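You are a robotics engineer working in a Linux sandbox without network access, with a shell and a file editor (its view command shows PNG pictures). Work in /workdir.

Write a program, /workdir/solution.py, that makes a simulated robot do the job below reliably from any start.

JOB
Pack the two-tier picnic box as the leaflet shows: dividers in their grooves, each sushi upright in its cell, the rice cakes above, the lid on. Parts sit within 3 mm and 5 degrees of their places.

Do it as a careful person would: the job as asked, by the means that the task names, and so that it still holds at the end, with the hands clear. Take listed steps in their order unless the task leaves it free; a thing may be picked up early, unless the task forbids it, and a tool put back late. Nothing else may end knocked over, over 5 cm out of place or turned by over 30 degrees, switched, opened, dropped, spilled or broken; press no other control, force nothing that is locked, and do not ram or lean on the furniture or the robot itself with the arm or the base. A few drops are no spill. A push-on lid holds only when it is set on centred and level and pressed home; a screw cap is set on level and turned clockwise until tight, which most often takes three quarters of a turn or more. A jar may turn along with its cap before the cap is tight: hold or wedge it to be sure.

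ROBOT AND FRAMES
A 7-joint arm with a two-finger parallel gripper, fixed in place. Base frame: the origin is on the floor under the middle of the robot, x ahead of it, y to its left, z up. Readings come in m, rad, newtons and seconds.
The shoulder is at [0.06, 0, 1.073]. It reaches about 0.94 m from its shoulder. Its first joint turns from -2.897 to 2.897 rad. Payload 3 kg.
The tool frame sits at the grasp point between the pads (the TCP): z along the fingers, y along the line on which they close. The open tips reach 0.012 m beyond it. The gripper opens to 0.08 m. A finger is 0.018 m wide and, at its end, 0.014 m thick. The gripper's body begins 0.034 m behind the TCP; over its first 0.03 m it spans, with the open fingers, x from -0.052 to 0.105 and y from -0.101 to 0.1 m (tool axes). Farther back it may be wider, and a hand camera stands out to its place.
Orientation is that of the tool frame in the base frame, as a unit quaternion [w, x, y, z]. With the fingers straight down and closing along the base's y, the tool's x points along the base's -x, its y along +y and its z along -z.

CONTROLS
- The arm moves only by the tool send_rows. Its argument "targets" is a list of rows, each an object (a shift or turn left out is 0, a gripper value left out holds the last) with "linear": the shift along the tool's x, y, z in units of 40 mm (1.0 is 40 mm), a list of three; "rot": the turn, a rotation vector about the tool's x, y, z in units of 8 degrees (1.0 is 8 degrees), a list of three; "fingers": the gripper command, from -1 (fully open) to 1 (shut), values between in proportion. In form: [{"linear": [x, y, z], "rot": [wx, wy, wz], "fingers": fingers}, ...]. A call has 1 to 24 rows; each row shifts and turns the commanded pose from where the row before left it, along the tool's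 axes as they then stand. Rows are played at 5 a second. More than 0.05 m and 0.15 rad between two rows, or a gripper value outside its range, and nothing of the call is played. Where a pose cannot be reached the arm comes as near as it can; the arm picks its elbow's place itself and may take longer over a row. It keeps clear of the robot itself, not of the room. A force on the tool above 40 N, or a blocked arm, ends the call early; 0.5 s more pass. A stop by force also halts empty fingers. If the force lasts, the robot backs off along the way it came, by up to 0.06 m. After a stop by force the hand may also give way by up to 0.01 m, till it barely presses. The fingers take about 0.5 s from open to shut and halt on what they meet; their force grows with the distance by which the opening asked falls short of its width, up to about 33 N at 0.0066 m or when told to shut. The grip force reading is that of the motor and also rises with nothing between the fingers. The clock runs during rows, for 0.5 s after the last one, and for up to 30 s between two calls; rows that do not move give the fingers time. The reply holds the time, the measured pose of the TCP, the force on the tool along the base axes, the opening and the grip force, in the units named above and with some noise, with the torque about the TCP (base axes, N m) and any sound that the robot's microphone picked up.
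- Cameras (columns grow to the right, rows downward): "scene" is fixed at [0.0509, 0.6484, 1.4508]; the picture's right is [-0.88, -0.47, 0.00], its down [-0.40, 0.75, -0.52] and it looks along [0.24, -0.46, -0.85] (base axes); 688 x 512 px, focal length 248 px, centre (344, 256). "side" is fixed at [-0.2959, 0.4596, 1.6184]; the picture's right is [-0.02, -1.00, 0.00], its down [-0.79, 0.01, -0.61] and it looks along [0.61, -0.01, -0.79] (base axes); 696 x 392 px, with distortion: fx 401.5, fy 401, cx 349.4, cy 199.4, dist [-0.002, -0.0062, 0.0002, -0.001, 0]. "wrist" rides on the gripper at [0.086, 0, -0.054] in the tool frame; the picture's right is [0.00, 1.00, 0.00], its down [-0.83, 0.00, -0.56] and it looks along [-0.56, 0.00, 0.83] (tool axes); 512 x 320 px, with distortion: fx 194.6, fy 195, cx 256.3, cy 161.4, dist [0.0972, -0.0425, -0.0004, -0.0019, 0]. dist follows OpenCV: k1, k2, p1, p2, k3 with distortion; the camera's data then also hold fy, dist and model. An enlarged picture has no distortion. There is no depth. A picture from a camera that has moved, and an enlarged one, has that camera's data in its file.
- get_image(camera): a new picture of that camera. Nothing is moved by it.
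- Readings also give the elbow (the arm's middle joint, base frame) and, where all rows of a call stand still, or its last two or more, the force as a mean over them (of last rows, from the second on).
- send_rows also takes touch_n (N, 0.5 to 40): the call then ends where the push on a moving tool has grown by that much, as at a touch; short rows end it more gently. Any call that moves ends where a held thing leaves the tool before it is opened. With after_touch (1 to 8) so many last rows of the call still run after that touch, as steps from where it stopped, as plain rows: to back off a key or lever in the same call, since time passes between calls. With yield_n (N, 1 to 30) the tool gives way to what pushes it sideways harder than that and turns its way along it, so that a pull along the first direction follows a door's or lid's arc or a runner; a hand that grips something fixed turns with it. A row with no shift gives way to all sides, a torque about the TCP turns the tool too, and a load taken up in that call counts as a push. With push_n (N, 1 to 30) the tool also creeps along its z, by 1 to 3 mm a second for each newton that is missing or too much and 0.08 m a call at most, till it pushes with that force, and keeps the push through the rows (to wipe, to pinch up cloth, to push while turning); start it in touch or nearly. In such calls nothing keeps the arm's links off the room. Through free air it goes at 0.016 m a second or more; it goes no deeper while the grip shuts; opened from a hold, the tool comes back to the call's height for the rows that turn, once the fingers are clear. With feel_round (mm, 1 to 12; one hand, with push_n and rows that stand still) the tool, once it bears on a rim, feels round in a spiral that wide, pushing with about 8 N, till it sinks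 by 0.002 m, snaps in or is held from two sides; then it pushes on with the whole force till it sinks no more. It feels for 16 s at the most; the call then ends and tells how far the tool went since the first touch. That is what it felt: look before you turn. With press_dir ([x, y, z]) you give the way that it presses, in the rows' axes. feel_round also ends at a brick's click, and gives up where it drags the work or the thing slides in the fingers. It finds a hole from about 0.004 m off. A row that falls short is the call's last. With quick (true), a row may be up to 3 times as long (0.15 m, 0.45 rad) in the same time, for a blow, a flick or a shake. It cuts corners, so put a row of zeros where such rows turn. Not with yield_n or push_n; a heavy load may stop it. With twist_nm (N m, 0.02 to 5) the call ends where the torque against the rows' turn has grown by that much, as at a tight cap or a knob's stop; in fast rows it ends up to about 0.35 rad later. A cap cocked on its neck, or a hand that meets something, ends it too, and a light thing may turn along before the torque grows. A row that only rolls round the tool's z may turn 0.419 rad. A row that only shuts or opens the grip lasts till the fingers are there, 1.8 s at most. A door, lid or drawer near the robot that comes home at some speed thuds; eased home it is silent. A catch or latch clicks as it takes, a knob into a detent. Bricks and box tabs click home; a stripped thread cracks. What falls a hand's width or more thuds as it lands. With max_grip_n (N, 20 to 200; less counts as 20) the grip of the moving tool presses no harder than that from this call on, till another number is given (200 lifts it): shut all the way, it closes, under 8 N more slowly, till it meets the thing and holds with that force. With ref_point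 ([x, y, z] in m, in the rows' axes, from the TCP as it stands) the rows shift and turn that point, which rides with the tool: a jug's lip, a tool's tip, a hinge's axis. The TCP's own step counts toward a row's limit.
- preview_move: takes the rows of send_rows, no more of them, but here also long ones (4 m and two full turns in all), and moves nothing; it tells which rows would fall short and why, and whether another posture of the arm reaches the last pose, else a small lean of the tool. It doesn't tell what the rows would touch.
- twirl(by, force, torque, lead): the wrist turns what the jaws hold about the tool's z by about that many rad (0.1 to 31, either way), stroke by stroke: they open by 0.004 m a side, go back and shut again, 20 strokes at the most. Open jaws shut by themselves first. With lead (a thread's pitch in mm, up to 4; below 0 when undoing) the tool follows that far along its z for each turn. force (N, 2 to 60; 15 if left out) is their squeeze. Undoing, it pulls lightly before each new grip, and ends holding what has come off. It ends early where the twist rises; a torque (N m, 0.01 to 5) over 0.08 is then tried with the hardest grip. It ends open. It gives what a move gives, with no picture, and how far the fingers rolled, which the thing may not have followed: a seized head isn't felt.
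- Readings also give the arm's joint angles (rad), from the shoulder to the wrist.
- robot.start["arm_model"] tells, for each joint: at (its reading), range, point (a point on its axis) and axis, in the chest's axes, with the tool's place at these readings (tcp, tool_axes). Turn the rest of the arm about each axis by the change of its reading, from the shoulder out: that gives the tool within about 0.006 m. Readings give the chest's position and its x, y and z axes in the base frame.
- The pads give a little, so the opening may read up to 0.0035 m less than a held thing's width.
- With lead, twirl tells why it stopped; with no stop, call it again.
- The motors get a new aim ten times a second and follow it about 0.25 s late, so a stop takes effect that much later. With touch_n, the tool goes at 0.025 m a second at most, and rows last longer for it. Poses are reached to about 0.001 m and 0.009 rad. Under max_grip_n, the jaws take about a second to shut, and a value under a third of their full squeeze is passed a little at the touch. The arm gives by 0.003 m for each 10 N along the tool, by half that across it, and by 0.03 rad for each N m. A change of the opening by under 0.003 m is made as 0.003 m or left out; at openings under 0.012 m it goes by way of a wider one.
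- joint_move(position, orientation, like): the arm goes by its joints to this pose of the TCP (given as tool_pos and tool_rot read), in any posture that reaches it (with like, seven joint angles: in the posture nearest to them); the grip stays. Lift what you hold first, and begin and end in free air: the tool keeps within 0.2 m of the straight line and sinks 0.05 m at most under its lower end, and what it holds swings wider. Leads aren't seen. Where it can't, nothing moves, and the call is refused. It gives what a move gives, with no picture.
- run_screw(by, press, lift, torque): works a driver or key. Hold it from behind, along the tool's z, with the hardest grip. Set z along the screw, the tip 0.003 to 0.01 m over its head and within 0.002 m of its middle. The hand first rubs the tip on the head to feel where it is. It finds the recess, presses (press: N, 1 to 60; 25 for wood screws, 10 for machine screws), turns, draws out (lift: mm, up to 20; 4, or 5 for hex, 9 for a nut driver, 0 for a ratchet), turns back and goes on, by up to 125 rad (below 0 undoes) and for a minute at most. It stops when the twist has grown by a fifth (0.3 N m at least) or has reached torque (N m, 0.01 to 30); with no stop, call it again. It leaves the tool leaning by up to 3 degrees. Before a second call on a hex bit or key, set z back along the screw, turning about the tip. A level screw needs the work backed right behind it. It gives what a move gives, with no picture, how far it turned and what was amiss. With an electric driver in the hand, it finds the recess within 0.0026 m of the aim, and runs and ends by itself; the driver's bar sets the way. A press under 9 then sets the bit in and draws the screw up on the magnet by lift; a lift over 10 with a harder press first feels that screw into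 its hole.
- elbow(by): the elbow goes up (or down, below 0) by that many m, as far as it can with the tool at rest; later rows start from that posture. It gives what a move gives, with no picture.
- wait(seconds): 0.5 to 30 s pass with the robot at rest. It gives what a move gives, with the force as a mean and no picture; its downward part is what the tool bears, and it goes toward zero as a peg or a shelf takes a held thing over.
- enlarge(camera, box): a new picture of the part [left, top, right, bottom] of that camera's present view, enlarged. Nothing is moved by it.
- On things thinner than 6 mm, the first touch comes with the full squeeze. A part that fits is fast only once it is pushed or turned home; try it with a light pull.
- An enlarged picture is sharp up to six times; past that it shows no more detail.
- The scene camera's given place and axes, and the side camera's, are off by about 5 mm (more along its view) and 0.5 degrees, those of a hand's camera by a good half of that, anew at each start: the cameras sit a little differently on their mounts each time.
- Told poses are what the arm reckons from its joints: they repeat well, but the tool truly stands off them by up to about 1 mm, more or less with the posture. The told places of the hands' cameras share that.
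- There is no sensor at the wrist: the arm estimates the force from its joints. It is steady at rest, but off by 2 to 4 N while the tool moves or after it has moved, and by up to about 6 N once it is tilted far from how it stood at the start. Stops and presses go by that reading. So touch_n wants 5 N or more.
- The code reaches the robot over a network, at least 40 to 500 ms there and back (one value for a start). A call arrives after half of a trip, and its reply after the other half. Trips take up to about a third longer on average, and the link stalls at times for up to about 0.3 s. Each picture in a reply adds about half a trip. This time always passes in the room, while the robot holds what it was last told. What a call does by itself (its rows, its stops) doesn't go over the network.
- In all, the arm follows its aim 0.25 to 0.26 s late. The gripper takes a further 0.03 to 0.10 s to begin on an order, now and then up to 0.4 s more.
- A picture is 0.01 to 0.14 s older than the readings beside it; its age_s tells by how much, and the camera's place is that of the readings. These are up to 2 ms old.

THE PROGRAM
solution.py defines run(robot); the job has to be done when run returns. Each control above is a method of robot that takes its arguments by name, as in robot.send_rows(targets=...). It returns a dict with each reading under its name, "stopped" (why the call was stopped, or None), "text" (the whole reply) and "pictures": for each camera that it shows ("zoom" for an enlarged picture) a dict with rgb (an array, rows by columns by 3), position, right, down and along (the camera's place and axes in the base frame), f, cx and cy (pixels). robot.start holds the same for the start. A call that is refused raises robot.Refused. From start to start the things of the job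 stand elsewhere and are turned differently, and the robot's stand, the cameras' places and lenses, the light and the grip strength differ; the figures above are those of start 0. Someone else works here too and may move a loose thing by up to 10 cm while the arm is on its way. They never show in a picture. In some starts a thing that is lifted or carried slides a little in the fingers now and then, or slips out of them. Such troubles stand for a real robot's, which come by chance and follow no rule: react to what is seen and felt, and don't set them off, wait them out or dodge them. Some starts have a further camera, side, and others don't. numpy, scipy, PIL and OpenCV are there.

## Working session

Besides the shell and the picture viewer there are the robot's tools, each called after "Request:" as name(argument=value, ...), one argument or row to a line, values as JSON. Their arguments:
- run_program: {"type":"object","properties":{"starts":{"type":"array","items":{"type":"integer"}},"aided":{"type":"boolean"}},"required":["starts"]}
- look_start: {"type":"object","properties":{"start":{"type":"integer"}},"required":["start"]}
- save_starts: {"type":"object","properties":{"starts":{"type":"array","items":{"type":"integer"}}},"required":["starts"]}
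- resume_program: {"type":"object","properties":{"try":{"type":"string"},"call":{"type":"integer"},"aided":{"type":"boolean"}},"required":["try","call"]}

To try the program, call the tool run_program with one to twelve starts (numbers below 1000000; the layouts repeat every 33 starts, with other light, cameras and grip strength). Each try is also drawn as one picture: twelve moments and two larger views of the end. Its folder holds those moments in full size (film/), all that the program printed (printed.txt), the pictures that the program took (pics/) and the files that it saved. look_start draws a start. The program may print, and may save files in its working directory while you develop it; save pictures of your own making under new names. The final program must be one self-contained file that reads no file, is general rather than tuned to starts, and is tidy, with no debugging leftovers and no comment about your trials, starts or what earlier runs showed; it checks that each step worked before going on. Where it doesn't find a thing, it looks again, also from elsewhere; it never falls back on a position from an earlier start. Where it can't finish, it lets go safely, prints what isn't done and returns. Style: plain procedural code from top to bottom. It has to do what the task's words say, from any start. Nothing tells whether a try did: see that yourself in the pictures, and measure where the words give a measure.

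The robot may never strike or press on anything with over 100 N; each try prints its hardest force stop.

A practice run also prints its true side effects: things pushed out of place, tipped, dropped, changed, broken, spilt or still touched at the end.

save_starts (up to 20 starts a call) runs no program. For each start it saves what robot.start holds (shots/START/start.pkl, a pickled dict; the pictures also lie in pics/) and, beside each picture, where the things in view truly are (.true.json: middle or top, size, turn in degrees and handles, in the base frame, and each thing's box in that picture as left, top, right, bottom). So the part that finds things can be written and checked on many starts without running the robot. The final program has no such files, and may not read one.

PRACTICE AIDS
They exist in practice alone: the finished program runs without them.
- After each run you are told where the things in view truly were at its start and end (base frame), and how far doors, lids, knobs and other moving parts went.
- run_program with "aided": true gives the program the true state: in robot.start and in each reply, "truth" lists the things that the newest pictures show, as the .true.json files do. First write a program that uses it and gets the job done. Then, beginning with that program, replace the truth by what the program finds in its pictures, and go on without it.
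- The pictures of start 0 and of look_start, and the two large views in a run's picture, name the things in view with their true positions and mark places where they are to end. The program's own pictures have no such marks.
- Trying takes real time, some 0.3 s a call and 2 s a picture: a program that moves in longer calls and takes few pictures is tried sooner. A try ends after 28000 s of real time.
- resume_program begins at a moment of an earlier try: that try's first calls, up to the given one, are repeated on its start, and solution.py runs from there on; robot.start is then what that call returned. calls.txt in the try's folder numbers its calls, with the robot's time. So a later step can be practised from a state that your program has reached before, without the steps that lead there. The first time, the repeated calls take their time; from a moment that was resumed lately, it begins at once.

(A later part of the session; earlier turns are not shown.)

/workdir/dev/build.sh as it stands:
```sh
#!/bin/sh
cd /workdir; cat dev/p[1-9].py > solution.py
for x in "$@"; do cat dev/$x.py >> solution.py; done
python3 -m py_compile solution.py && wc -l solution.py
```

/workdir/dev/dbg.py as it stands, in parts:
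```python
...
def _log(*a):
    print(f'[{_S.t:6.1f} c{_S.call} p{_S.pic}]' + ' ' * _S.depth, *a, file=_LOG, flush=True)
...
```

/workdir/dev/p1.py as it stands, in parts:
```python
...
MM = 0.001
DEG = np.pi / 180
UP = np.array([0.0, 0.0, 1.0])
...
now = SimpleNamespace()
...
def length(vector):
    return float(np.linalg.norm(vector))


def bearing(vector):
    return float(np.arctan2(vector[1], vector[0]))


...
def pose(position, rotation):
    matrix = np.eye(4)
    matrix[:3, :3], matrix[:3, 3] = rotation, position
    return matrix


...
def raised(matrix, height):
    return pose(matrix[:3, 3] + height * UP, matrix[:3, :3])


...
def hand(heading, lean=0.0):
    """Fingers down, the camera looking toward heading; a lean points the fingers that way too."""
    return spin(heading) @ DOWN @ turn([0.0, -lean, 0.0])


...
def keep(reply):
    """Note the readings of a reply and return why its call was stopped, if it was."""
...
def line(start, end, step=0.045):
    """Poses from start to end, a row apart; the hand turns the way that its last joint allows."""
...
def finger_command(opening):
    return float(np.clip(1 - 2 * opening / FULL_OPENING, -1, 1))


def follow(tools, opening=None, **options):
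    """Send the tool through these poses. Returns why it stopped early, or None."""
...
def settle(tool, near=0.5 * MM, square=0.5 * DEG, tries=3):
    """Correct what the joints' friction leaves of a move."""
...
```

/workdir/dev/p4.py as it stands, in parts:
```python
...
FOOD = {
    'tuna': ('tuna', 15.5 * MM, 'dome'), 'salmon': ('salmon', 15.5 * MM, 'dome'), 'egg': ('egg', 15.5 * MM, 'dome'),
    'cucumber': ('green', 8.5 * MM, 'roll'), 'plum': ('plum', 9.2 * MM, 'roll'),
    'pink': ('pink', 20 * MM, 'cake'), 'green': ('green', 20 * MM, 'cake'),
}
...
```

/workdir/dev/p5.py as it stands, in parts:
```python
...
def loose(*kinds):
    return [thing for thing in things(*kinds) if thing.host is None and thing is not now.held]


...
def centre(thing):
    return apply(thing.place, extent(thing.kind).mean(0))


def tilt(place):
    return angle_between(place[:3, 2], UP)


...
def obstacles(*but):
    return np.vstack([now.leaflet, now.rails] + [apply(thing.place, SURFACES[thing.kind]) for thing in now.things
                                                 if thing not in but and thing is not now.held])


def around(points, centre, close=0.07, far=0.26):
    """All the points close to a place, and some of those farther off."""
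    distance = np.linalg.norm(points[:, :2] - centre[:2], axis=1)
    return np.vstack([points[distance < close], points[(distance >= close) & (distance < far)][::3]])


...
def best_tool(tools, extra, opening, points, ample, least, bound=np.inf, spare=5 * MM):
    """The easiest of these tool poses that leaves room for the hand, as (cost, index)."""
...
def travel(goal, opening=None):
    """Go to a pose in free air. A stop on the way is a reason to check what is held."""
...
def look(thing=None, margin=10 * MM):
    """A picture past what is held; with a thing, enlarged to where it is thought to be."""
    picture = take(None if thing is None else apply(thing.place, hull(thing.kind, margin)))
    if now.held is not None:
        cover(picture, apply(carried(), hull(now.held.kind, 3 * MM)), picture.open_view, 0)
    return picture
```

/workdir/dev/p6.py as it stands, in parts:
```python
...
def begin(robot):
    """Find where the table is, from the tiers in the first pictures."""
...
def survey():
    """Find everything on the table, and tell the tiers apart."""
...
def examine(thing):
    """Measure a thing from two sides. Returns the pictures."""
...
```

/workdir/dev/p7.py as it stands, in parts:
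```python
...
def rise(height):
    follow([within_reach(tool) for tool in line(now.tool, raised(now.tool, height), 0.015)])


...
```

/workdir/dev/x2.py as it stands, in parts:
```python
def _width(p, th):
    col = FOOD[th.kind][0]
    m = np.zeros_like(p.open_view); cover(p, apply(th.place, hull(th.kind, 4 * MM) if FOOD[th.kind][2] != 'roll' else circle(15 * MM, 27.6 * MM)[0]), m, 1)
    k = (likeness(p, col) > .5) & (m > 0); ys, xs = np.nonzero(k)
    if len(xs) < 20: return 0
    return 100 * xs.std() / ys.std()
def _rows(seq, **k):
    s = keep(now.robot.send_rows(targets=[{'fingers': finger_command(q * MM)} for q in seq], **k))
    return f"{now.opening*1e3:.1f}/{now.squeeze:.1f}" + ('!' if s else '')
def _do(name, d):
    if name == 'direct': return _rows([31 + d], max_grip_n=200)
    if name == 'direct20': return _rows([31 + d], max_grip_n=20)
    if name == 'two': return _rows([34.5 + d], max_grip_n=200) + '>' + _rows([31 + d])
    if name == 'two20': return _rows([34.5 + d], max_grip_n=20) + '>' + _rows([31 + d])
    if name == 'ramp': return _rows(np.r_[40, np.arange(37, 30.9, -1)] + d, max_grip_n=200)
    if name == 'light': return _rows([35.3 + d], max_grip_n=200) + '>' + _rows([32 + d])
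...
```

Request:
run_program(
  starts=[1,4,9,10],
)

```text
start 1: the program ran to its end; ended at 737 s after 622 calls; force stops 0; side effects: none; picture: runs/012_start1/film.png
truly, at the start (base frame, m): lower tier middle [0.548, 0.336, 0.767], turned -45.0 degrees; upper tier middle [0.775, 0.144, 0.765], turned -36.0 degrees; picnic box lid middle [0.39, 0.513, 0.754], turned -45.0 degrees; long notched divider middle [0.463, 0.25, 0.756], turned -45.0 degrees; long notched divider middle [0.443, 0.23, 0.756], turned -45.0 degrees; short notched divider middle [0.423, 0.211, 0.756], turned -45.0 degrees; short notched divider middle [0.403, 0.191, 0.756], turned -45.0 degrees; plain divider middle [0.383, 0.171, 0.756], turned -45.0 degrees; salmon sushi middle [0.279, 0.244, 0.754], turned -139.0 degrees; salmon sushi middle [0.134, 0.621, 0.754], turned -92.0 degrees; tuna sushi middle [0.083, 0.433, 0.754], turned 29.0 degrees; tuna sushi middle [0.236, 0.482, 0.764], turned 151.0 degrees; egg sushi middle [0.06, 0.545, 0.754], turned -128.0 degrees; egg sushi middle [0.325, 0.29, 0.764], turned 148.0 degrees; cucumber roll middle [0.243, 0.655, 0.753], turned 113.0 degrees; cucumber roll middle [0.145, 0.407, 0.759], turned -17.0 degrees
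truly, at the end (base frame, m): lower tier middle [0.548, 0.336, 0.767], turned -45.0 degrees; upper tier middle [0.775, 0.144, 0.765], turned -36.0 degrees; picnic box lid middle [0.39, 0.513, 0.754], turned -45.0 degrees; long notched divider middle [0.463, 0.25, 0.756], turned -45.0 degrees; long notched divider middle [0.443, 0.23, 0.756], turned -45.0 degrees; short notched divider middle [0.423, 0.211, 0.756], turned -45.0 degrees; short notched divider middle [0.403, 0.191, 0.756], turned -45.0 degrees; plain divider middle [0.383, 0.171, 0.756], turned -45.0 degrees; salmon sushi middle [0.279, 0.243, 0.754], turned -140.0 degrees; salmon sushi middle [0.135, 0.621, 0.754], turned -88.0 degrees; tuna sushi middle [0.083, 0.433, 0.754], turned 30.0 degrees; tuna sushi middle [0.236, 0.482, 0.764], turned 151.0 degrees; egg sushi middle [0.06, 0.545, 0.754], turned -132.0 degrees; egg sushi middle [0.326, 0.289, 0.764], turned 146.0 degrees; cucumber roll middle [0.244, 0.657, 0.753], turned 120.0 degrees; cucumber roll middle [0.144, 0.407, 0.759], turned -17.0 degrees

start 4: the program ran to its end; ended at 808 s after 648 calls; force stops 0; side effects: pb tuna1 broken; picture: runs/012_start4/film.png
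truly, at the start (base frame, m): lower tier middle [0.537, 0.396, 0.767], turned 111.0 degrees; upper tier middle [0.712, 0.209, 0.765], turned 133.0 degrees; picnic box lid middle [0.381, 0.572, 0.754], turned -144.0 degrees; long notched divider middle [0.427, 0.286, 0.756], turned -45.0 degrees; long notched divider middle [0.407, 0.266, 0.756], turned -45.0 degrees; short notched divider middle [0.387, 0.246, 0.756], turned -45.0 degrees; short notched divider middle [0.368, 0.226, 0.756], turned -45.0 degrees; plain divider middle [0.348, 0.206, 0.756], turned -45.0 degrees; salmon sushi middle [0.038, 0.601, 0.754], turned -16.0 degrees; salmon sushi middle [0.195, 0.403, 0.764], turned -112.0 degrees; tuna sushi middle [0.151, 0.37, 0.754], turned 127.0 degrees; tuna sushi middle [0.114, 0.677, 0.754], turned -51.0 degrees; egg sushi middle [0.309, 0.361, 0.764], turned 26.0 degrees; egg sushi middle [0.254, 0.649, 0.754], turned 83.0 degrees; cucumber roll middle [0.206, 0.304, 0.753], turned 156.0 degrees; cucumber roll middle [0.137, 0.445, 0.763], turned 63.0 degrees
truly, at the end (base frame, m): lower tier middle [0.537, 0.396, 0.767], turned 111.0 degrees; upper tier middle [0.712, 0.209, 0.765], turned 133.0 degrees; picnic box lid middle [0.381, 0.572, 0.754], turned -144.0 degrees; long notched divider middle [0.427, 0.286, 0.756], turned -45.0 degrees; long notched divider middle [0.407, 0.266, 0.756], turned -45.0 degrees; short notched divider middle [0.387, 0.246, 0.756], turned -45.0 degrees; short notched divider middle [0.368, 0.226, 0.756], turned -45.0 degrees; plain divider middle [0.348, 0.206, 0.756], turned -45.0 degrees; salmon sushi middle [0.039, 0.602, 0.754], turned -22.0 degrees; salmon sushi middle [0.196, 0.403, 0.764], turned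 -112.0 degrees; tuna sushi middle [0.151, 0.37, 0.754], turned 127.0 degrees; tuna sushi middle [0.114, 0.678, 0.754], turned -50.0 degrees; egg sushi middle [0.309, 0.361, 0.764], turned 26.0 degrees; egg sushi middle [0.255, 0.649, 0.754], turned 82.0 degrees; cucumber roll middle [0.207, 0.304, 0.753], turned 158.0 degrees; cucumber roll middle [0.138, 0.445, 0.763], turned 64.0 degrees

start 9: the program ran to its end; ended at 584 s after 451 calls; force stops 0; side effects: none; picture: runs/012_start9/film.png
truly, at the start (base frame, m): lower tier middle [0.583, 0.3, 0.767], turned -45.0 degrees; upper tier middle [0.793, 0.154, 0.765], turned -44.0 degrees; picnic box lid middle [0.417, 0.488, 0.754], turned -47.0 degrees; long notched divider middle [0.498, 0.215, 0.756], turned -45.0 degrees; long notched divider middle [0.478, 0.195, 0.756], turned -45.0 degrees; short notched divider middle [0.458, 0.175, 0.756], turned -45.0 degrees; short notched divider middle [0.438, 0.155, 0.756], turned -45.0 degrees; plain divider middle [0.419, 0.136, 0.756], turned -45.0 degrees; salmon sushi middle [0.307, 0.598, 0.754], turned 50.0 degrees; salmon sushi middle [0.144, 0.537, 0.754], turned -29.0 degrees; tuna sushi middle [0.388, 0.33, 0.764], turned -78.0 degrees; tuna sushi middle [0.204, 0.318, 0.754], turned 44.0 degrees; egg sushi middle [0.248, 0.481, 0.764], turned -165.0 degrees; egg sushi middle [0.286, 0.229, 0.754], turned -164.0 degrees; cucumber roll middle [0.3, 0.416, 0.763], turned 30.0 degrees; cucumber roll middle [0.134, 0.38, 0.753], turned 104.0 degrees
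truly, at the end (base frame, m): lower tier middle [0.583, 0.3, 0.767], turned -45.0 degrees; upper tier middle [0.793, 0.154, 0.765], turned -44.0 degrees; picnic box lid middle [0.417, 0.488, 0.754], turned -47.0 degrees; long notched divider middle [0.498, 0.215, 0.756], turned -45.0 degrees; long notched divider middle [0.478, 0.195, 0.756], turned -45.0 degrees; short notched divider middle [0.458, 0.175, 0.756], turned -45.0 degrees; short notched divider middle [0.438, 0.155, 0.756], turned -45.0 degrees; plain divider middle [0.419, 0.136, 0.756], turned -45.0 degrees; salmon sushi middle [0.307, 0.599, 0.754], turned 42.0 degrees; salmon sushi middle [0.144, 0.538, 0.754], turned -36.0 degrees; tuna sushi middle [0.388, 0.331, 0.764], turned -76.0 degrees; tuna sushi middle [0.204, 0.318, 0.754], turned 42.0 degrees; egg sushi middle [0.248, 0.482, 0.764], turned -165.0 degrees; egg sushi middle [0.286, 0.23, 0.754], turned -165.0 degrees; cucumber roll middle [0.299, 0.415, 0.763], turned 33.0 degrees; cucumber roll middle [0.133, 0.381, 0.753], turned 106.0 degrees

start 10: the program ran to its end; ended at 726 s after 607 calls; force stops 3, the hardest at 51 N; side effects: pb salmon0 broken; picture: runs/012_start10/film.png
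truly, at the start (base frame, m): lower tier middle [0.587, 0.386, 0.767], turned 134.0 degrees; upper tier middle [0.805, 0.201, 0.765], turned -53.0 degrees; picnic box lid middle [0.417, 0.559, 0.754], turned -47.0 degrees; long notched divider middle [0.498, 0.286, 0.756], turned -45.0 degrees; long notched divider middle [0.478, 0.266, 0.756], turned -45.0 degrees; short notched divider middle [0.458, 0.246, 0.756], turned -45.0 degrees; short notched divider middle [0.438, 0.226, 0.756], turned -45.0 degrees; plain divider middle [0.419, 0.206, 0.756], turned -45.0 degrees; salmon sushi middle [0.385, 0.344, 0.764], turned 50.0 degrees; salmon sushi middle [0.318, 0.686, 0.754], turned 109.0 degrees; tuna sushi middle [0.327, 0.281, 0.754], turned 166.0 degrees; tuna sushi middle [0.072, 0.541, 0.754], turned 116.0 degrees; egg sushi middle [0.379, 0.421, 0.764], turned -59.0 degrees; egg sushi middle [0.161, 0.42, 0.754], turned -110.0 degrees; cucumber roll middle [0.153, 0.571, 0.753], turned 2.0 degrees; cucumber roll middle [0.254, 0.433, 0.763], turned -44.0 degrees
truly, at the end (base frame, m): lower tier middle [0.587, 0.386, 0.767], turned 134.0 degrees; upper tier middle [0.805, 0.201, 0.765], turned -53.0 degrees; picnic box lid middle [0.422, 0.562, 0.754], turned -49.0 degrees; long notched divider middle [0.498, 0.286, 0.756], turned -45.0 degrees; long notched divider middle [0.479, 0.26, 0.761], turned -48.0 degrees; short notched divider middle [0.458, 0.246, 0.756], turned -45.0 degrees; short notched divider middle [0.438, 0.226, 0.756], turned -45.0 degrees; plain divider middle [0.419, 0.206, 0.756], turned -45.0 degrees; salmon sushi middle [0.383, 0.348, 0.764], turned 54.0 degrees; salmon sushi middle [0.317, 0.686, 0.754], turned 109.0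 degrees; tuna sushi middle [0.327, 0.281, 0.754], turned 166.0 degrees; tuna sushi middle [0.071, 0.541, 0.754], turned 116.0 degrees; egg sushi middle [0.379, 0.421, 0.764], turned -59.0 degrees; egg sushi middle [0.161, 0.42, 0.754], turned -111.0 degrees; cucumber roll middle [0.153, 0.571, 0.753], turned 1.0 degrees; cucumber roll middle [0.252, 0.433, 0.763], turned -51.0 degrees
```

```bash
cd /workdir; grep -h AIR runs/012_start1/log.txt | cut -c18-220; for s in 1 4 9 10; do echo s$s; grep -h TRIAL runs/012_start$s/log.txt | python3 -c "
import sys,re
for l in sys.stdin:
    h,r=l.split('TRIAL')[1].split(']'); k=h.split(); w=[float(x) for x in h.split('[')[1].split()]
    c=r.split(); f=[x.split('>')[-1] for x in c]; op=[float(x.split('/')[0]) for x in f]; sq=[float(x.split('/')[1].strip('!')) for x in f]
    import numpy as np
    print(k[0],k[1],k[2],'w%.3f'%(w[-1]/w[0]),'open %.1f+-%.1f min %.1f'%(np.mean(op),np.std(op),min(op)),'sq %.1f'%np.mean(sq),'!%d'%sum('!' in x for x in f), ' '.join(c[-4:]) if w[-1]/w[0]<.98 else '')
"; done; grep -h "STOP" runs/012_start10/log.txt | grep -v "left the tool" | cut -c1-200
```

```text
IR direct 30.9/0.1 30.9/0.0 30.9/0.0 30.9/0.0 30.9/0.0 30.9/0.1 2.0s
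IR direct20 33.0/0.0 33.4/0.1 33.3/0.1 31.1/0.1 33.1/0.0 33.1/0.0 2.2s
IR two 34.1/0.0>30.9/0.2 34.1/0.0>30.9/0.0 34.1/0.1>30.9/0.1 34.1/0.0>30.9/0.1 34.1/0.0>30.9/0.0 34.1/0.0>30.9/0.0 3.2s
IR two20 34.1/0.0>30.9/0.2 34.8/0.1>30.8/0.0 34.6/0.1>30.6/0.0 34.5/0.1>31.5/0.0 34.3/0.1>31.3/0.2 34.3/0.0>31.3/0.1 3.2s
IR ramp 31.3/0.0 31.3/0.0 31.2/0.0 30.2/0.0 31.2/0.0 31.2/0.0 3.5s
s1
egg direct20 24 w0.990 open 30.7+-0.2 min 30.0 sq 1.6 !14 
salmon two 6 w0.940 open 30.2+-1.2 min 28.5 sq 1.7 !5 34.5/0.0>28.6/3.3! 34.6/0.1>30.9/1.2! 34.8/0.0>31.2/0.8! 34.2/0.0>30.8/0.0!
tuna two20 21 w0.941 open 30.5+-1.1 min 28.3 sq 1.5 !11 34.1/0.0>31.3/1.0 34.2/0.1>30.8/0.0! 34.8/0.0>30.9/0.6 34.8/0.1>31.1/0.5
cucumber direct20 24 w0.983 open 30.9+-0.3 min 30.6 sq 1.9 !11 
plum two 24 w0.970 open 30.6+-0.9 min 28.6 sq 1.8 !11 34.3/0.2>31.3/2.0! 34.5/0.2>29.6/3.3 34.7/0.0>30.9/1.1! 34.8/0.1>31.2/1.6
salmon ramp 9 w0.940 open 30.8+-0.9 min 28.6 sq 1.3 !3 31.5/1.2 28.6/3.1! 30.9/1.1 31.5/0.1
tuna light 24 w0.999 open 31.3+-0.9 min 29.3 sq 1.9 !7 
egg direct 9 w0.952 open 30.6+-1.0 min 28.7 sq 1.9 !5 30.9/1.6! 31.3/2.0 31.1/1.2! 31.1/0.5
s4
egg two20 15 w0.949 open 31.1+-0.3 min 30.2 sq 1.7 !6 36.0/0.0>31.4/1.3 33.4/0.4>31.0/2.0! 35.8/0.1>31.2/1.5 36.1/0.1>30.8/0.2!
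s9
tuna direct20 3 w0.965 open 31.4+-0.3 min 31.0 sq 3.6 !0 31.7/2.2 31.0/7.7 31.5/0.9
egg two 3 w0.960 open 30.7+-0.9 min 29.5 sq 0.8 !1 34.1/0.1>31.5/0.4 34.3/0.1>31.2/0.0! 34.1/0.1>29.5/1.9
cucumber direct20 15 w0.963 open 31.4+-0.8 min 30.4 sq 3.0 !1 31.9/2.1 30.4/12.3 33.7/0.1 31.2/1.3
tuna two20 3 w0.944 open 29.6+-2.0 min 26.8 sq 7.8 !0 35.0/0.1>31.5/1.6 34.3/0.0>30.4/7.3 34.3/0.1>26.8/14.6
salmon ramp 18 w0.962 open 30.8+-1.4 min 25.5 sq 1.9 !6 31.5/1.3 31.2/0.4 25.5/11.0! 30.6/1.1!
cucumber two 12 w0.971 open 30.6+-1.0 min 29.0 sq 2.4 !5 34.5/0.1>30.6/1.7! 34.5/0.1>30.8/2.7 34.5/0.0>31.7/2.4 34.3/0.1>30.4/1.9!
salmon light 24 w0.969 open 31.5+-1.1 min 27.5 sq 2.4 !0 35.6/0.0>31.9/0.5 35.0/0.1>32.1/0.2 35.2/0.1>32.3/0.9 35.2/0.0>31.9/0.1
plum two20 6 w0.954 open 31.2+-0.4 min 30.4 sq 1.0 !2 34.1/0.1>31.7/1.3 34.5/0.1>30.4/1.8! 34.3/0.0>31.0/0.0! 34.1/0.1>31.5/1.1
s10
salmon ramp 15 w0.943 open 31.2+-2.5 min 28.4 sq 1.3 !9 29.8/2.0! 31.2/0.8 30.7/1.2! 30.7/0.8
egg light 24 w0.993 open 31.7+-0.7 min 30.5 sq 1.1 !10 
tuna direct 24 w1.046 open 31.2+-0.2 min 31.1 sq 0.4 !0 
cucumber ramp 18 w0.945 open 30.6+-0.8 min 28.6 sq 1.6 !9 30.4/1.5 30.1/3.1 31.2/0.6 30.7/0.3
salmon direct20 24 w0.993 open 30.8+-0.2 min 30.7 sq 1.7 !16 
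egg two 24 w0.993 open 30.5+-0.9 min 28.6 sq 1.7 !16 
plum light 3 w0.961 open 32.2+-0.0 min 32.2 sq 0.3 !0 35.0/0.1>32.2/1.0 35.1/0.1>32.2/0.0 35.1/0.1>32.2/0.0
cucumber direct 6 w0.974 open 30.7+-0.8 min 29.5 sq 1.4 !4 30.8/1.1! 31.1/1.2! 31.4/0.7 29.7/2.3!
tuna two20 6 w0.940 open 30.8+-0.9 min 28.7 sq 1.6 !5 34.2/0.1>28.7/3.4! 34.6/0.1>30.9/1.3! 34.9/0.0>31.2/1.1! 34.2/0.1>31.4/0.0!
[ 157.0 c116 p20] STOP send_rows 8 {'max_grip_n': 200} stopped in row 2: the force on the tool passed its limit at 40 N (the readings are from after the stop); the c F [-0.8 -1.8 -1.8]
[ 317.9 c254 p40] STOP send_rows 6 {} stopped in row 5: the force on the tool passed its limit at 40 N (the readings are from after the stop); the c F [ 1.1 -0.6 -2.1]
[ 320.2 c256 p40] STOP send_rows 4 {} stopped in row 2: the force on the tool passed its limit at 51 N (the readings are from after the stop); the c F [1.  0.4 1. ]Traceback (most recent call last):
  File "<string>", line 7, in <module>
    print(k[0],k[1],k[2],'w%.3f'%(w[-1]/w[0]),'open %.1f+-%.1f min %.1f'%(np.mean(op),np.std(op),min(op)),'sq %.1f'%np.mean(sq),'!%d'%sum('!' in x for x in f), ' '.join(c[-4:]) if w[-1]/w[0]<.98 else '')
                                  ~~~~~^~~~~
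ZeroDivisionError: float division by zero
```

```bash
cd /workdir && grep -h AIR runs/012_start9/log.txt runs/012_start10/log.txt| cut -c21-170; grep -h TRIAL runs/012_start9/log.txt | cut -d']' -f2- | sed 's/ TRIAL//' | cut -c1-420; echo; grep -h TRIAL runs/012_start4/log.txt | cut -d']' -f2- | sed 's/ TRIAL//' | sed 's/[0-9.]*\/[0-9.]*!*>//g' | cut -c1-300; grep -m3 -n "" runs/012_start9/calls.txt; sed -n 200,204p runs/012_start9/calls.txt | cut -c1-250
```

```text
direct 31.0/0.0 31.0/0.0 31.0/0.0 31.0/0.1 31.0/0.0 31.0/0.1 2.1s
direct20 30.6/0.0 33.7/0.1 31.0/0.0 30.8/0.2 30.6/0.0 30.6/0.0 2.3s
two 34.5/0.0>30.6/0.1 34.5/0.1>30.6/0.1 34.5/0.1>30.6/0.0 34.5/0.1>30.6/0.0 34.5/0.0>30.6/0.0 34.5/0.1>30.6/0.0 3.1s
two20 34.5/0.0>31.5/0.0 34.3/0.0>31.5/0.0 34.1/0.1>31.2/0.0 34.1/0.1>31.2/0.1 34.1/0.1>31.2/0.0 34.1/0.1>31.2/0.1 3.4s
ramp 31.2/0.1 31.2/0.0 31.2/0.1 31.2/0.0 31.2/0.1 30.1/0.0 4.0s
direct 30.9/0.0 30.9/0.1 30.9/0.0 30.9/0.0 30.9/0.1 30.9/0.0 1.9s
direct20 30.8/0.0 32.8/0.2 30.7/0.0 32.8/0.1 32.8/0.0 32.8/0.1 2.1s
two 34.9/0.0>30.8/0.0 34.9/0.0>30.8/0.0 34.9/0.0>30.8/0.1 34.9/0.0>30.8/0.1 34.9/0.1>30.8/0.1 34.9/0.1>30.8/0.0 3.1s
two20 34.9/0.0>30.8/0.0 34.9/0.1>30.8/0.1 34.7/0.1>30.7/0.1 34.7/0.1>30.7/0.1 34.6/0.0>30.7/0.0 34.6/0.0>30.7/0.0 3.2s
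ramp 30.7/0.1 30.7/0.1 30.7/0.0 30.7/0.1 30.7/0.1 30.7/0.2 3.6s
 tuna direct20 3 w [129.2 124.7] 31.7/2.2 31.0/7.7 31.5/0.9
 egg two 3 w [126.1 121.1] 34.1/0.1>31.5/0.4 34.3/0.1>31.2/0.0! 34.1/0.1>29.5/1.9
 cucumber direct20 15 w [171.9 171.8 170.  170.5 170.7 165.5] 31.7/1.6 30.8/2.7 31.0/3.1 31.5/1.9 31.5/6.6 30.4/2.1! 31.9/1.7 31.7/1.9 31.0/2.9 31.0/1.7 31.5/2.4 31.9/2.1 30.4/12.3 33.7/0.1 31.2/1.3
 tuna two20 3 w [127.  119.9] 35.0/0.1>31.5/1.6 34.3/0.0>30.4/7.3 34.3/0.1>26.8/14.6
 salmon ramp 18 w [126.5 126.4 126.2 126.2 126.3 124.9 121.7] 31.7/1.5 31.2/1.6 31.0/1.2! 31.0/1.2! 31.5/0.9 31.2/0.9 31.2/1.9 30.8/1.2! 31.5/1.0 31.2/1.1 31.0/1.5! 31.2/1.8 31.5/1.4 29.5/2.7 31.5/1.3 31.2/0.4 25.5/11.0! 30.6/1.1!
 cucumber two 12 w [171.5 168.7 167.4 167.5 166.5] 34.5/0.0>30.8/2.7 34.5/0.0>29.0/3.9! 34.1/0.1>29.0/4.1! 34.1/0.1>31.7/1.0 34.5/0.1>29.0/3.7! 35.0/0.0>31.7/1.6 34.5/0.1>31.0/1.6 34.1/0.1>31.5/1.2 34.5/0.1>30.6/1.7! 34.5/0.1>30.8/2.7 34.5/0.0>31.7/2.4 34.3/0.1>30.4/1.9!
 salmon light 24 w [127.4 125.9 125.5 125.  125.  125.4 125.4 125.5 123.4] 35.0/0.2>32.3/0.7 35.2/0.1>29.5/19.2 35.2/0.0>32.3/0.2 35.2/0.1>27.5/13.7 35.0/0.0>32.1/0.4 35.2/0.0>32.3/0.1 35.2/0.2>30.6/1.6 35.4/0.0>30.6/0.8 35.4/0.1>30.8/1.8 35.6/0.2>31.9/0.7 35.0/0.0>32.1/0.7 35.2/0.2>32.1/0.0 35.2/0.1>30.8/6.3 35.0/0.0>32.1/0.9 35.2/0.1>32.3/0.7 35.2/0.1>30.8/1.8 35.4/0.1>31.9/1.1 35.9/0.2>31.9/0.7 35.0/0.1>32.1/1.1 3
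 plum two20 6 w [198.4 197.7 189.2] 34.8/0.1>31.2/0.5 34.8/0.1>31.2/1.5 34.1/0.1>31.7/1.3 34.5/0.1>30.4/1.8! 34.3/0.0>31.0/0.0! 34.1/0.1>31.5/1.1

 egg two20 15 w [126.5 126.6 126.5 126.6 126.2 120. ] 31.0/0.7! 31.4/1.1 31.0/1.8! 31.4/1.9 30.2/6.5 31.4/1.4 31.1/1.5 31.0/1.9! 31.3/1.7 31.2/1.1 31.0/1.4! 31.4/1.3 31.0/2.0! 31.2/1.5 30.8/0.2!
 plum two20 24 w [0 0 0 0 0 0 0 0 0] 30.7/0.0 30.7/0.1 31.0/0.0 31.3/0.0 31.3/0.0 31.2/0.1 30.5/0.1 31.2/0.1 31.0/0.1 31.0/0.1 31.0/0.1 31.0/0.0 30.8/0.0 30.8/0.0 30.8/0.0 30.8/0.1 31.1/0.1 31.1/0.1 30.4/0.1 30.4/0.1 30.4/0.0 31.3/0.1 31.3/0.0 31.2/0.2
 cucumber ramp 24 w [159.4 157.8 157.3 158.2 157.7 155.8 157.3 155.6 155.2] 31.3/1.2 30.0/2.0! 31.3/0.9 30.8/0.9! 31.1/1.0 31.4/1.8 30.4/2.0 31.4/0.8 30.2/2.1 28.9/3.7! 31.1/1.3 30.8/1.4! 31.2/1.0! 30.8/1.2! 31.2/1.5 31.0/7.6 31.0/1.1! 31.3/0.6 30.8/1.1! 31.2/1.2! 30.7/1.2! 31.2/1.2 31.4/0.7 30.8/2.
 salmon ramp 24 w [125.4 123.8 122.9 124.  123.9 123.9 124.4 123.7 123.1] 31.2/0.7 31.0/6.7 31.1/1.6 31.4/1.0 30.2/1.6! 28.6/3.8! 30.8/1.3! 31.2/1.6 31.0/1.7! 31.0/1.4! 31.3/0.8 31.0/1.4! 31.3/1.2 31.0/1.3! 31.2/1.0 28.6/3.7! 31.1/1.8 31.4/1.3 31.2/0.8 31.0/1.6! 31.3/1.6 31.0/1.0! 31.3/1.1 28.8/3.3!
 egg light 9 w [129.4 128.4 128.7 124. ] 32.0/0.6! 32.2/0.5 30.8/2.3 31.9/0.7! 32.0/0.7 32.2/0.3 26.6/14.4 32.3/0.0 32.3/0.0
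 cucumber light 24 w [160.8 162.2 161.5 161.7 159.9 159.1 159.6 159.2 158.4] 32.2/0.2 31.0/2.7 32.0/0.8! 32.2/0.7 32.8/0.1 32.0/0.7 32.2/1.1 30.8/2.4 31.9/0.6 32.2/0.5 29.3/21.3 31.9/0.8 32.0/0.4 32.2/0.4 30.2/1.4 30.4/1.5 30.4/1.5 30.4/1.3 30.5/2.2 30.2/1.9 30.2/1.8 30.2/1.7 30.2/1.7 30.5/1.3
 tuna direct 21 w [129.7 129.1 129.8 128.9 128.2 129.2 128.7 118.8] 31.4/0.8 28.8/3.2! 31.4/1.6 28.8/3.9! 31.4/1.5 30.4/2.2! 30.4/1.2! 30.4/1.5! 30.4/1.9! 30.4/1.8! 30.4/2.1! 28.8/3.3! 31.4/1.0 28.8/3.5! 31.1/1.8 31.4/1.2 30.4/1.4! 30.4/1.5! 30.4/1.7! 25.0/11.8! 31.4/0.0
 salmon direct20 15 w [127.6 126.4 126.4 126.3 126.7 120.1] 31.4/1.7 30.8/1.9 31.1/1.6 31.4/1.1 30.5/2.2! 31.0/1.8 31.2/1.4 31.4/1.2 30.5/1.4! 30.5/1.7! 31.3/1.6 28.8/3.4! 31.1/0.0! 31.2/0.6 29.4/2.3
1:1 1.1 s send_rows
2:2 2.2 s send_rows
3:3 3.2 s send_rows
200 272.2 s send_rows
201 274.3 s send_rows
202 274.4 s get_image
203 274.7 s enlarge
204 280.0 s send_rows
```

```bash
cd /workdir
python3 - <<'EOF'
s=open('dev/x2.py').read()
a=s.index('def _do('); 
s=s[:a]+'''def _mv(seq, **k):
    s = keep(now.robot.send_rows(targets=[{'fingers': finger_command(q * MM), 'linear': [0, 0, 0.006 * (-1) ** i]} for i, q in enumerate(seq)], **k))
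    return f"{now.opening*1e3:.1f}/{now.squeeze:.1f}" + ('!' if s else '')
def _do(name):
    g = 20 if name.endswith('20') else 200
    if name.startswith('move'): return _mv([31.5] * 6, max_grip_n=g)
    if name.startswith('still'): return _rows([31.5], max_grip_n=g)
    if name.startswith('slope'): return _mv([38, 37, 36, 35, 34, 33, 32, 31.5, 31.5, 31.5], max_grip_n=g)
def _exp(robot):
    begin(robot); survey(); v = int(abs(now.correction[0, 3]) * 1e7) % 6
    N = ['move', 'move20', 'still20', 'still', 'slope', 'hold']; n = dict(roll=v, dome=v, cake=v)
    for th in sorted(loose(*FOOD), key=lambda t: bearing(centre(t) - now.shoulder)):
        sh = FOOD[th.kind][2]
        if length((centre(th) - now.shoulder)[:2]) > 0.77 or sh == 'cake': continue
        try: examine(th)
        except Trouble: continue
        if tilt(th.place) > 6 * DEG: continue
        th.place[:3, :3] = np.eye(3); name = N[n[sh] % 6]; n[sh] += 1; tip = 10.5 if sh == 'dome' else 16
        TT = np.array([pose(th.place[:3, 3] + (tip + 12) * MM * UP, hand(h * DEG)) for h in range(0, 360, 10)])
        i = best_tool(TT, 0, 0.048, around(obstacles(th), centre(th)), 8 * MM, 4 * MM)[1]
        if i is None: continue
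        T = TT[i]; travel(raised(T, 0.045), 0.048); follow(line(now.tool, T, 0.012)); settle(T); _rows([38.5]); _rows([38.5])
        w = [_width(look(th), th)]; o = []
        for i in range(6 if name == 'hold' else 30):
            if name == 'hold':
                o.append(_do('still'))
                for _ in range(4):
                    keep(now.robot.wait(seconds=2)); o.append(f"({now.opening*1e3:.1f}/{now.squeeze:.1f})")
            else: o.append(_do(name))
            follow([T], 0.0385); 
            if i % 3 == 2:
                _rows([38.5]); w.append(_width(look(th), th))
                if w[-1] < 0.972 * w[0]: break
        _log('TRIAL', th.kind, name, len(o), 'w', np.array(w), *o)
        _rows([48], max_grip_n=200); rise(0.05)
_run = _exp
'''
open('dev/x2.py','w').write(s)
EOF
dev/build.sh dbg x2; grep -n -B3 -A2 "passed its limit" runs/012_start10/log.txt | cut -c1-150 | head -20
```

```text
1717 solution.py
32-      short [438.4 227.4 743.8] y135.3 t0.0 d0.442
33-      plain [418.6 207.5 743.8] y135.3 t0.0 d0.414 (2.1s)
34-[ 146.5 c109 p19]  fit_food -> salmon 0.95 [384.8 345.3 749.5] y0.0 t0.0  (0.1s)
35:[ 157.0 c116 p20] STOP send_rows 8 {'max_grip_n': 200} stopped in row 2: the force on the tool passed its limit at 40 N (the readings are from afte
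36-[ 160.7 c118 p20] STOP send_rows 8 {'max_grip_n': 200} stopped in row 8: the held thing left the tool; the commanded pose is now the measured one F
37-[ 164.2 c120 p20] STOP send_rows 8 {'max_grip_n': 200} stopped in row 8: the held thing left the tool; the commanded pose is now the measured one F
--
55-[ 295.3 c239 p36] STOP send_rows 1 {} stopped in row 1: the held thing left the tool; the commanded pose is now the measured one F [ 0.2 -1.3 -3.8]
56-[ 299.0 c244 p37] TRIAL egg light 24 w [107.7 107.3 107.  106.9 106.4 106.9 106.3 107.  106.9] 35.7/0.2>31.9/0.8! 34.9/0.1>32.1/0.6! 35.1/0.1>32.3/
57-[ 310.2 c252 p40]  fit_food -> tuna 0.65 [407.4 569.1 737. ] y-0.0 t0.0  (0.6s)
58:[ 317.9 c254 p40] STOP send_rows 6 {} stopped in row 5: the force on the tool passed its limit at 40 N (the readings are from after the stop); the 
59:[ 320.2 c256 p40] STOP send_rows 4 {} stopped in row 2: the force on the tool passed its limit at 51 N (the readings are from after the stop); the 
60-[ 368.1 c313 p49] TRIAL tuna direct 24 w [100.1 103.  103.6 103.8 104.8 104.8 104.2 105.2 104.7] 31.6/2.9 31.9/2.1 31.5/2.4 31.1/0.2 31.1/0.0 31.1/
61-[ 378.6 c320 p52]  fit_food -> cucumber 0.90 [253.5 434.2 749.2] y-0.0 t0.0  (0.1s)
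```

Request:
run_program(
  starts=[4,9,12,13,37,42],
)

```text
start 4: the program ran to its end; ended at 545 s after 469 calls; force stops 0; side effects: none; picture: runs/013_start4/film.png
truly, at the start (base frame, m): lower tier middle [0.537, 0.396, 0.767], turned 111.0 degrees; upper tier middle [0.712, 0.209, 0.765], turned 133.0 degrees; picnic box lid middle [0.381, 0.572, 0.754], turned -144.0 degrees; long notched divider middle [0.427, 0.286, 0.756], turned -45.0 degrees; long notched divider middle [0.407, 0.266, 0.756], turned -45.0 degrees; short notched divider middle [0.387, 0.246, 0.756], turned -45.0 degrees; short notched divider middle [0.368, 0.226, 0.756], turned -45.0 degrees; plain divider middle [0.348, 0.206, 0.756], turned -45.0 degrees; salmon sushi middle [0.038, 0.601, 0.754], turned -16.0 degrees; salmon sushi middle [0.195, 0.403, 0.764], turned -112.0 degrees; tuna sushi middle [0.151, 0.37, 0.754], turned 127.0 degrees; tuna sushi middle [0.114, 0.677, 0.754], turned -51.0 degrees; egg sushi middle [0.309, 0.361, 0.764], turned 26.0 degrees; egg sushi middle [0.254, 0.649, 0.754], turned 83.0 degrees; cucumber roll middle [0.206, 0.304, 0.753], turned 156.0 degrees; cucumber roll middle [0.137, 0.445, 0.763], turned 63.0 degrees
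truly, at the end (base frame, m): lower tier middle [0.537, 0.396, 0.767], turned 111.0 degrees; upper tier middle [0.712, 0.209, 0.765], turned 133.0 degrees; picnic box lid middle [0.381, 0.572, 0.754], turned -144.0 degrees; long notched divider middle [0.427, 0.286, 0.756], turned -45.0 degrees; long notched divider middle [0.407, 0.266, 0.756], turned -45.0 degrees; short notched divider middle [0.387, 0.246, 0.756], turned -45.0 degrees; short notched divider middle [0.368, 0.226, 0.756], turned -45.0 degrees; plain divider middle [0.348, 0.206, 0.756], turned -45.0 degrees; salmon sushi middle [0.039, 0.601, 0.754], turned -16.0 degrees; salmon sushi middle [0.252, 0.381, 0.764], turned -114.0 degrees; tuna sushi middle [0.151, 0.37, 0.754], turned 127.0 degrees; tuna sushi middle [0.113, 0.675, 0.754], turned -56.0 degrees; egg sushi middle [0.309, 0.362, 0.764], turned 27.0 degrees; egg sushi middle [0.254, 0.65, 0.754], turned 81.0 degrees; cucumber roll middle [0.206, 0.304, 0.753], turned 157.0 degrees; cucumber roll middle [0.136, 0.445, 0.763], turned 59.0 degrees

start 9: the program ran to its end; ended at 824 s after 601 calls; force stops 0; side effects: none; picture: runs/013_start9/film.png
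truly, at the start (base frame, m): lower tier middle [0.583, 0.3, 0.767], turned -45.0 degrees; upper tier middle [0.793, 0.154, 0.765], turned -44.0 degrees; picnic box lid middle [0.417, 0.488, 0.754], turned -47.0 degrees; long notched divider middle [0.498, 0.215, 0.756], turned -45.0 degrees; long notched divider middle [0.478, 0.195, 0.756], turned -45.0 degrees; short notched divider middle [0.458, 0.175, 0.756], turned -45.0 degrees; short notched divider middle [0.438, 0.155, 0.756], turned -45.0 degrees; plain divider middle [0.419, 0.136, 0.756], turned -45.0 degrees; salmon sushi middle [0.307, 0.598, 0.754], turned 50.0 degrees; salmon sushi middle [0.144, 0.537, 0.754], turned -29.0 degrees; tuna sushi middle [0.388, 0.33, 0.764], turned -78.0 degrees; tuna sushi middle [0.204, 0.318, 0.754], turned 44.0 degrees; egg sushi middle [0.248, 0.481, 0.764], turned -165.0 degrees; egg sushi middle [0.286, 0.229, 0.754], turned -164.0 degrees; cucumber roll middle [0.3, 0.416, 0.763], turned 30.0 degrees; cucumber roll middle [0.134, 0.38, 0.753], turned 104.0 degrees
truly, at the end (base frame, m): lower tier middle [0.583, 0.3, 0.767], turned -45.0 degrees; upper tier middle [0.793, 0.154, 0.765], turned -44.0 degrees; picnic box lid middle [0.417, 0.488, 0.754], turned -47.0 degrees; long notched divider middle [0.498, 0.215, 0.756], turned -45.0 degrees; long notched divider middle [0.478, 0.195, 0.756], turned -45.0 degrees; short notched divider middle [0.458, 0.175, 0.756], turned -45.0 degrees; short notched divider middle [0.438, 0.155, 0.756], turned -45.0 degrees; plain divider middle [0.419, 0.136, 0.756], turned -45.0 degrees; salmon sushi middle [0.306, 0.598, 0.754], turned 48.0 degrees; salmon sushi middle [0.144, 0.54, 0.754], turned -24.0 degrees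; tuna sushi middle [0.388, 0.331, 0.764], turned -86.0 degrees; tuna sushi middle [0.204, 0.318, 0.754], turned 44.0 degrees; egg sushi middle [0.247, 0.482, 0.764], turned -157.0 degrees; egg sushi middle [0.286, 0.229, 0.754], turned -167.0 degrees; cucumber roll middle [0.299, 0.416, 0.763], turned 28.0 degrees; cucumber roll middle [0.133, 0.381, 0.753], turned 105.0 degrees

start 12: the program ran to its end; ended at 426 s after 316 calls; force stops 0; side effects: none; picture: runs/013_start12/film.png
truly, at the start (base frame, m): lower tier middle [0.649, 0.415, 0.767], turned -128.0 degrees; upper tier middle [0.853, 0.231, 0.765], turned -25.0 degrees; picnic box lid middle [0.425, 0.629, 0.754], turned 40.0 degrees; long notched divider middle [0.533, 0.321, 0.756], turned -45.0 degrees; long notched divider middle [0.513, 0.301, 0.756], turned -45.0 degrees; short notched divider middle [0.494, 0.281, 0.756], turned -45.0 degrees; short notched divider middle [0.474, 0.262, 0.756], turned -45.0 degrees; plain divider middle [0.454, 0.242, 0.756], turned -45.0 degrees; salmon sushi middle [0.189, 0.579, 0.758], turned 43.0 degrees; salmon sushi middle [0.171, 0.484, 0.754], turned 117.0 degrees; tuna sushi middle [0.15, 0.616, 0.754], turned 165.0 degrees; tuna sushi middle [0.533, 0.519, 0.754], turned -54.0 degrees; egg sushi middle [0.349, 0.762, 0.754], turned -165.0 degrees; egg sushi middle [0.367, 0.346, 0.764], turned -170.0 degrees; cucumber roll middle [0.332, 0.416, 0.763], turned -101.0 degrees; cucumber roll middle [0.256, 0.46, 0.763], turned 84.0 degrees
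truly, at the end (base frame, m): lower tier middle [0.649, 0.415, 0.767], turned -128.0 degrees; upper tier middle [0.853, 0.231, 0.765], turned -25.0 degrees; picnic box lid middle [0.425, 0.629, 0.754], turned 40.0 degrees; long notched divider middle [0.533, 0.321, 0.756], turned -45.0 degrees; long notched divider middle [0.513, 0.301, 0.756], turned -45.0 degrees; short notched divider middle [0.494, 0.281, 0.756], turned -45.0 degrees; short notched divider middle [0.474, 0.262, 0.756], turned -45.0 degrees; plain divider middle [0.454, 0.242, 0.756], turned -45.0 degrees; salmon sushi middle [0.189, 0.579, 0.758], turned 42.0 degrees; salmon sushi middle [0.171, 0.485, 0.754], turned 118.0 degrees; tuna sushi middle [0.15, 0.616, 0.754], turned 169.0 degrees; tuna sushi middle [0.531, 0.519, 0.754], turned -48.0 degrees; egg sushi middle [0.349, 0.762, 0.754], turned -165.0 degrees; egg sushi middle [0.367, 0.346, 0.764], turned -166.0 degrees; cucumber roll middle [0.332, 0.415, 0.763], turned -109.0 degrees; cucumber roll middle [0.256, 0.46, 0.763], turned 84.0 degrees

start 13: the program ran to its end; ended at 585 s after 502 calls; force stops 0; side effects: none; picture: runs/013_start13/film.png
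truly, at the start (base frame, m): lower tier middle [0.619, 0.336, 0.767], turned -45.0 degrees; upper tier middle [0.821, 0.166, 0.765], turned -44.0 degrees; picnic box lid middle [0.453, 0.523, 0.754], turned -47.0 degrees; long notched divider middle [0.533, 0.25, 0.756], turned -45.0 degrees; long notched divider middle [0.513, 0.23, 0.756], turned -45.0 degrees; short notched divider middle [0.494, 0.211, 0.756], turned -45.0 degrees; short notched divider middle [0.474, 0.191, 0.756], turned -45.0 degrees; plain divider middle [0.454, 0.171, 0.756], turned -45.0 degrees; salmon sushi middle [0.234, 0.638, 0.754], turned 150.0 degrees; salmon sushi middle [0.388, 0.397, 0.764], turned -165.0 degrees; tuna sushi middle [0.238, 0.37, 0.754], turned -125.0 degrees; tuna sushi middle [0.36, 0.326, 0.764], turned -88.0 degrees; egg sushi middle [0.41, 0.716, 0.754], turned -7.0 degrees; egg sushi middle [0.173, 0.584, 0.754], turned -149.0 degrees; cucumber roll middle [0.294, 0.502, 0.763], turned 65.0 degrees; cucumber roll middle [0.349, 0.238, 0.753], turned 178.0 degrees
truly, at the end (base frame, m): lower tier middle [0.619, 0.336, 0.767], turned -45.0 degrees; upper tier middle [0.821, 0.166, 0.765], turned -44.0 degrees; picnic box lid middle [0.453, 0.523, 0.754], turned -47.0 degrees; long notched divider middle [0.533, 0.25, 0.756], turned -45.0 degrees; long notched divider middle [0.513, 0.23, 0.756], turned -45.0 degrees; short notched divider middle [0.494, 0.211, 0.756], turned -45.0 degrees; short notched divider middle [0.474, 0.191, 0.756], turned -45.0 degrees; plain divider middle [0.454, 0.171, 0.756], turned -45.0 degrees; salmon sushi middle [0.234, 0.639, 0.754], turned 150.0 degrees; salmon sushi middle [0.388, 0.398, 0.764], turned -165.0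 degrees; tuna sushi middle [0.237, 0.37, 0.754], turned -125.0 degrees; tuna sushi middle [0.359, 0.327, 0.764], turned -87.0 degrees; egg sushi middle [0.41, 0.716, 0.754], turned -7.0 degrees; egg sushi middle [0.173, 0.584, 0.754], turned -147.0 degrees; cucumber roll middle [0.294, 0.504, 0.763], turned 67.0 degrees; cucumber roll middle [0.348, 0.239, 0.753], turned -177.0 degrees

start 37: the program ran to its end; ended at 858 s after 544 calls; force stops 0; side effects: none; picture: runs/013_start37/film.png
truly, at the start (base frame, m): lower tier middle [0.537, 0.396, 0.767], turned 111.0 degrees; upper tier middle [0.712, 0.209, 0.765], turned 133.0 degrees; picnic box lid middle [0.381, 0.572, 0.754], turned -144.0 degrees; long notched divider middle [0.427, 0.286, 0.756], turned -45.0 degrees; long notched divider middle [0.407, 0.266, 0.756], turned -45.0 degrees; short notched divider middle [0.388, 0.246, 0.756], turned -45.0 degrees; short notched divider middle [0.368, 0.226, 0.756], turned -45.0 degrees; plain divider middle [0.348, 0.206, 0.756], turned -45.0 degrees; salmon sushi middle [0.038, 0.601, 0.754], turned -16.0 degrees; salmon sushi middle [0.195, 0.403, 0.764], turned -112.0 degrees; tuna sushi middle [0.151, 0.37, 0.754], turned 127.0 degrees; tuna sushi middle [0.114, 0.677, 0.754], turned -51.0 degrees; egg sushi middle [0.309, 0.361, 0.764], turned 26.0 degrees; egg sushi middle [0.254, 0.649, 0.754], turned 83.0 degrees; cucumber roll middle [0.206, 0.304, 0.753], turned 156.0 degrees; cucumber roll middle [0.137, 0.445, 0.763], turned 63.0 degrees
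truly, at the end (base frame, m): lower tier middle [0.537, 0.396, 0.767], turned 111.0 degrees; upper tier middle [0.712, 0.209, 0.765], turned 133.0 degrees; picnic box lid middle [0.381, 0.572, 0.754], turned -144.0 degrees; long notched divider middle [0.427, 0.286, 0.756], turned -45.0 degrees; long notched divider middle [0.407, 0.266, 0.756], turned -45.0 degrees; short notched divider middle [0.388, 0.246, 0.756], turned -45.0 degrees; short notched divider middle [0.368, 0.226, 0.756], turned -45.0 degrees; plain divider middle [0.348, 0.206, 0.756], turned -45.0 degrees; salmon sushi middle [0.04, 0.602, 0.754], turned -21.0 degrees; salmon sushi middle [0.248, 0.457, 0.764], turned -108.0 degrees; tuna sushi middle [0.152, 0.369, 0.754], turned 128.0 degrees; tuna sushi middle [0.116, 0.678, 0.754], turned -57.0 degrees; egg sushi middle [0.31, 0.361, 0.764], turned 29.0 degrees; egg sushi middle [0.255, 0.649, 0.754], turned 85.0 degrees; cucumber roll middle [0.207, 0.303, 0.753], turned 157.0 degrees; cucumber roll middle [0.138, 0.445, 0.763], turned 59.0 degrees

start 42: the program ran to its end; ended at 685 s after 558 calls; force stops 0; side effects: none; picture: runs/013_start42/film.png
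truly, at the start (base frame, m): lower tier middle [0.583, 0.3, 0.767], turned -45.0 degrees; upper tier middle [0.793, 0.154, 0.765], turned -44.0 degrees; picnic box lid middle [0.417, 0.488, 0.754], turned -47.0 degrees; long notched divider middle [0.498, 0.215, 0.756], turned -45.0 degrees; long notched divider middle [0.478, 0.195, 0.756], turned -45.0 degrees; short notched divider middle [0.458, 0.175, 0.756], turned -45.0 degrees; short notched divider middle [0.438, 0.155, 0.756], turned -45.0 degrees; plain divider middle [0.419, 0.136, 0.756], turned -45.0 degrees; salmon sushi middle [0.307, 0.598, 0.754], turned 50.0 degrees; salmon sushi middle [0.144, 0.537, 0.754], turned -29.0 degrees; tuna sushi middle [0.388, 0.33, 0.764], turned -78.0 degrees; tuna sushi middle [0.204, 0.318, 0.754], turned 44.0 degrees; egg sushi middle [0.248, 0.481, 0.764], turned -165.0 degrees; egg sushi middle [0.286, 0.229, 0.754], turned -164.0 degrees; cucumber roll middle [0.3, 0.416, 0.763], turned 30.0 degrees; cucumber roll middle [0.134, 0.38, 0.753], turned 104.0 degrees
truly, at the end (base frame, m): lower tier middle [0.583, 0.3, 0.767], turned -45.0 degrees; upper tier middle [0.793, 0.154, 0.765], turned -44.0 degrees; picnic box lid middle [0.417, 0.488, 0.754], turned -47.0 degrees; long notched divider middle [0.498, 0.215, 0.756], turned -45.0 degrees; long notched divider middle [0.478, 0.195, 0.756], turned -45.0 degrees; short notched divider middle [0.458, 0.175, 0.756], turned -45.0 degrees; short notched divider middle [0.438, 0.155, 0.756], turned -45.0 degrees; plain divider middle [0.419, 0.136, 0.756], turned -45.0 degrees; salmon sushi middle [0.307, 0.598, 0.754], turned 49.0 degrees; salmon sushi middle [0.145, 0.537, 0.754], turned -29.0 degrees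; tuna sushi middle [0.389, 0.33, 0.764], turned -78.0 degrees; tuna sushi middle [0.204, 0.318, 0.754], turned 45.0 degrees; egg sushi middle [0.248, 0.482, 0.764], turned -165.0 degrees; egg sushi middle [0.286, 0.229, 0.754], turned -164.0 degrees; cucumber roll middle [0.3, 0.416, 0.763], turned 30.0 degrees; cucumber roll middle [0.135, 0.381, 0.753], turned 105.0 degrees
```

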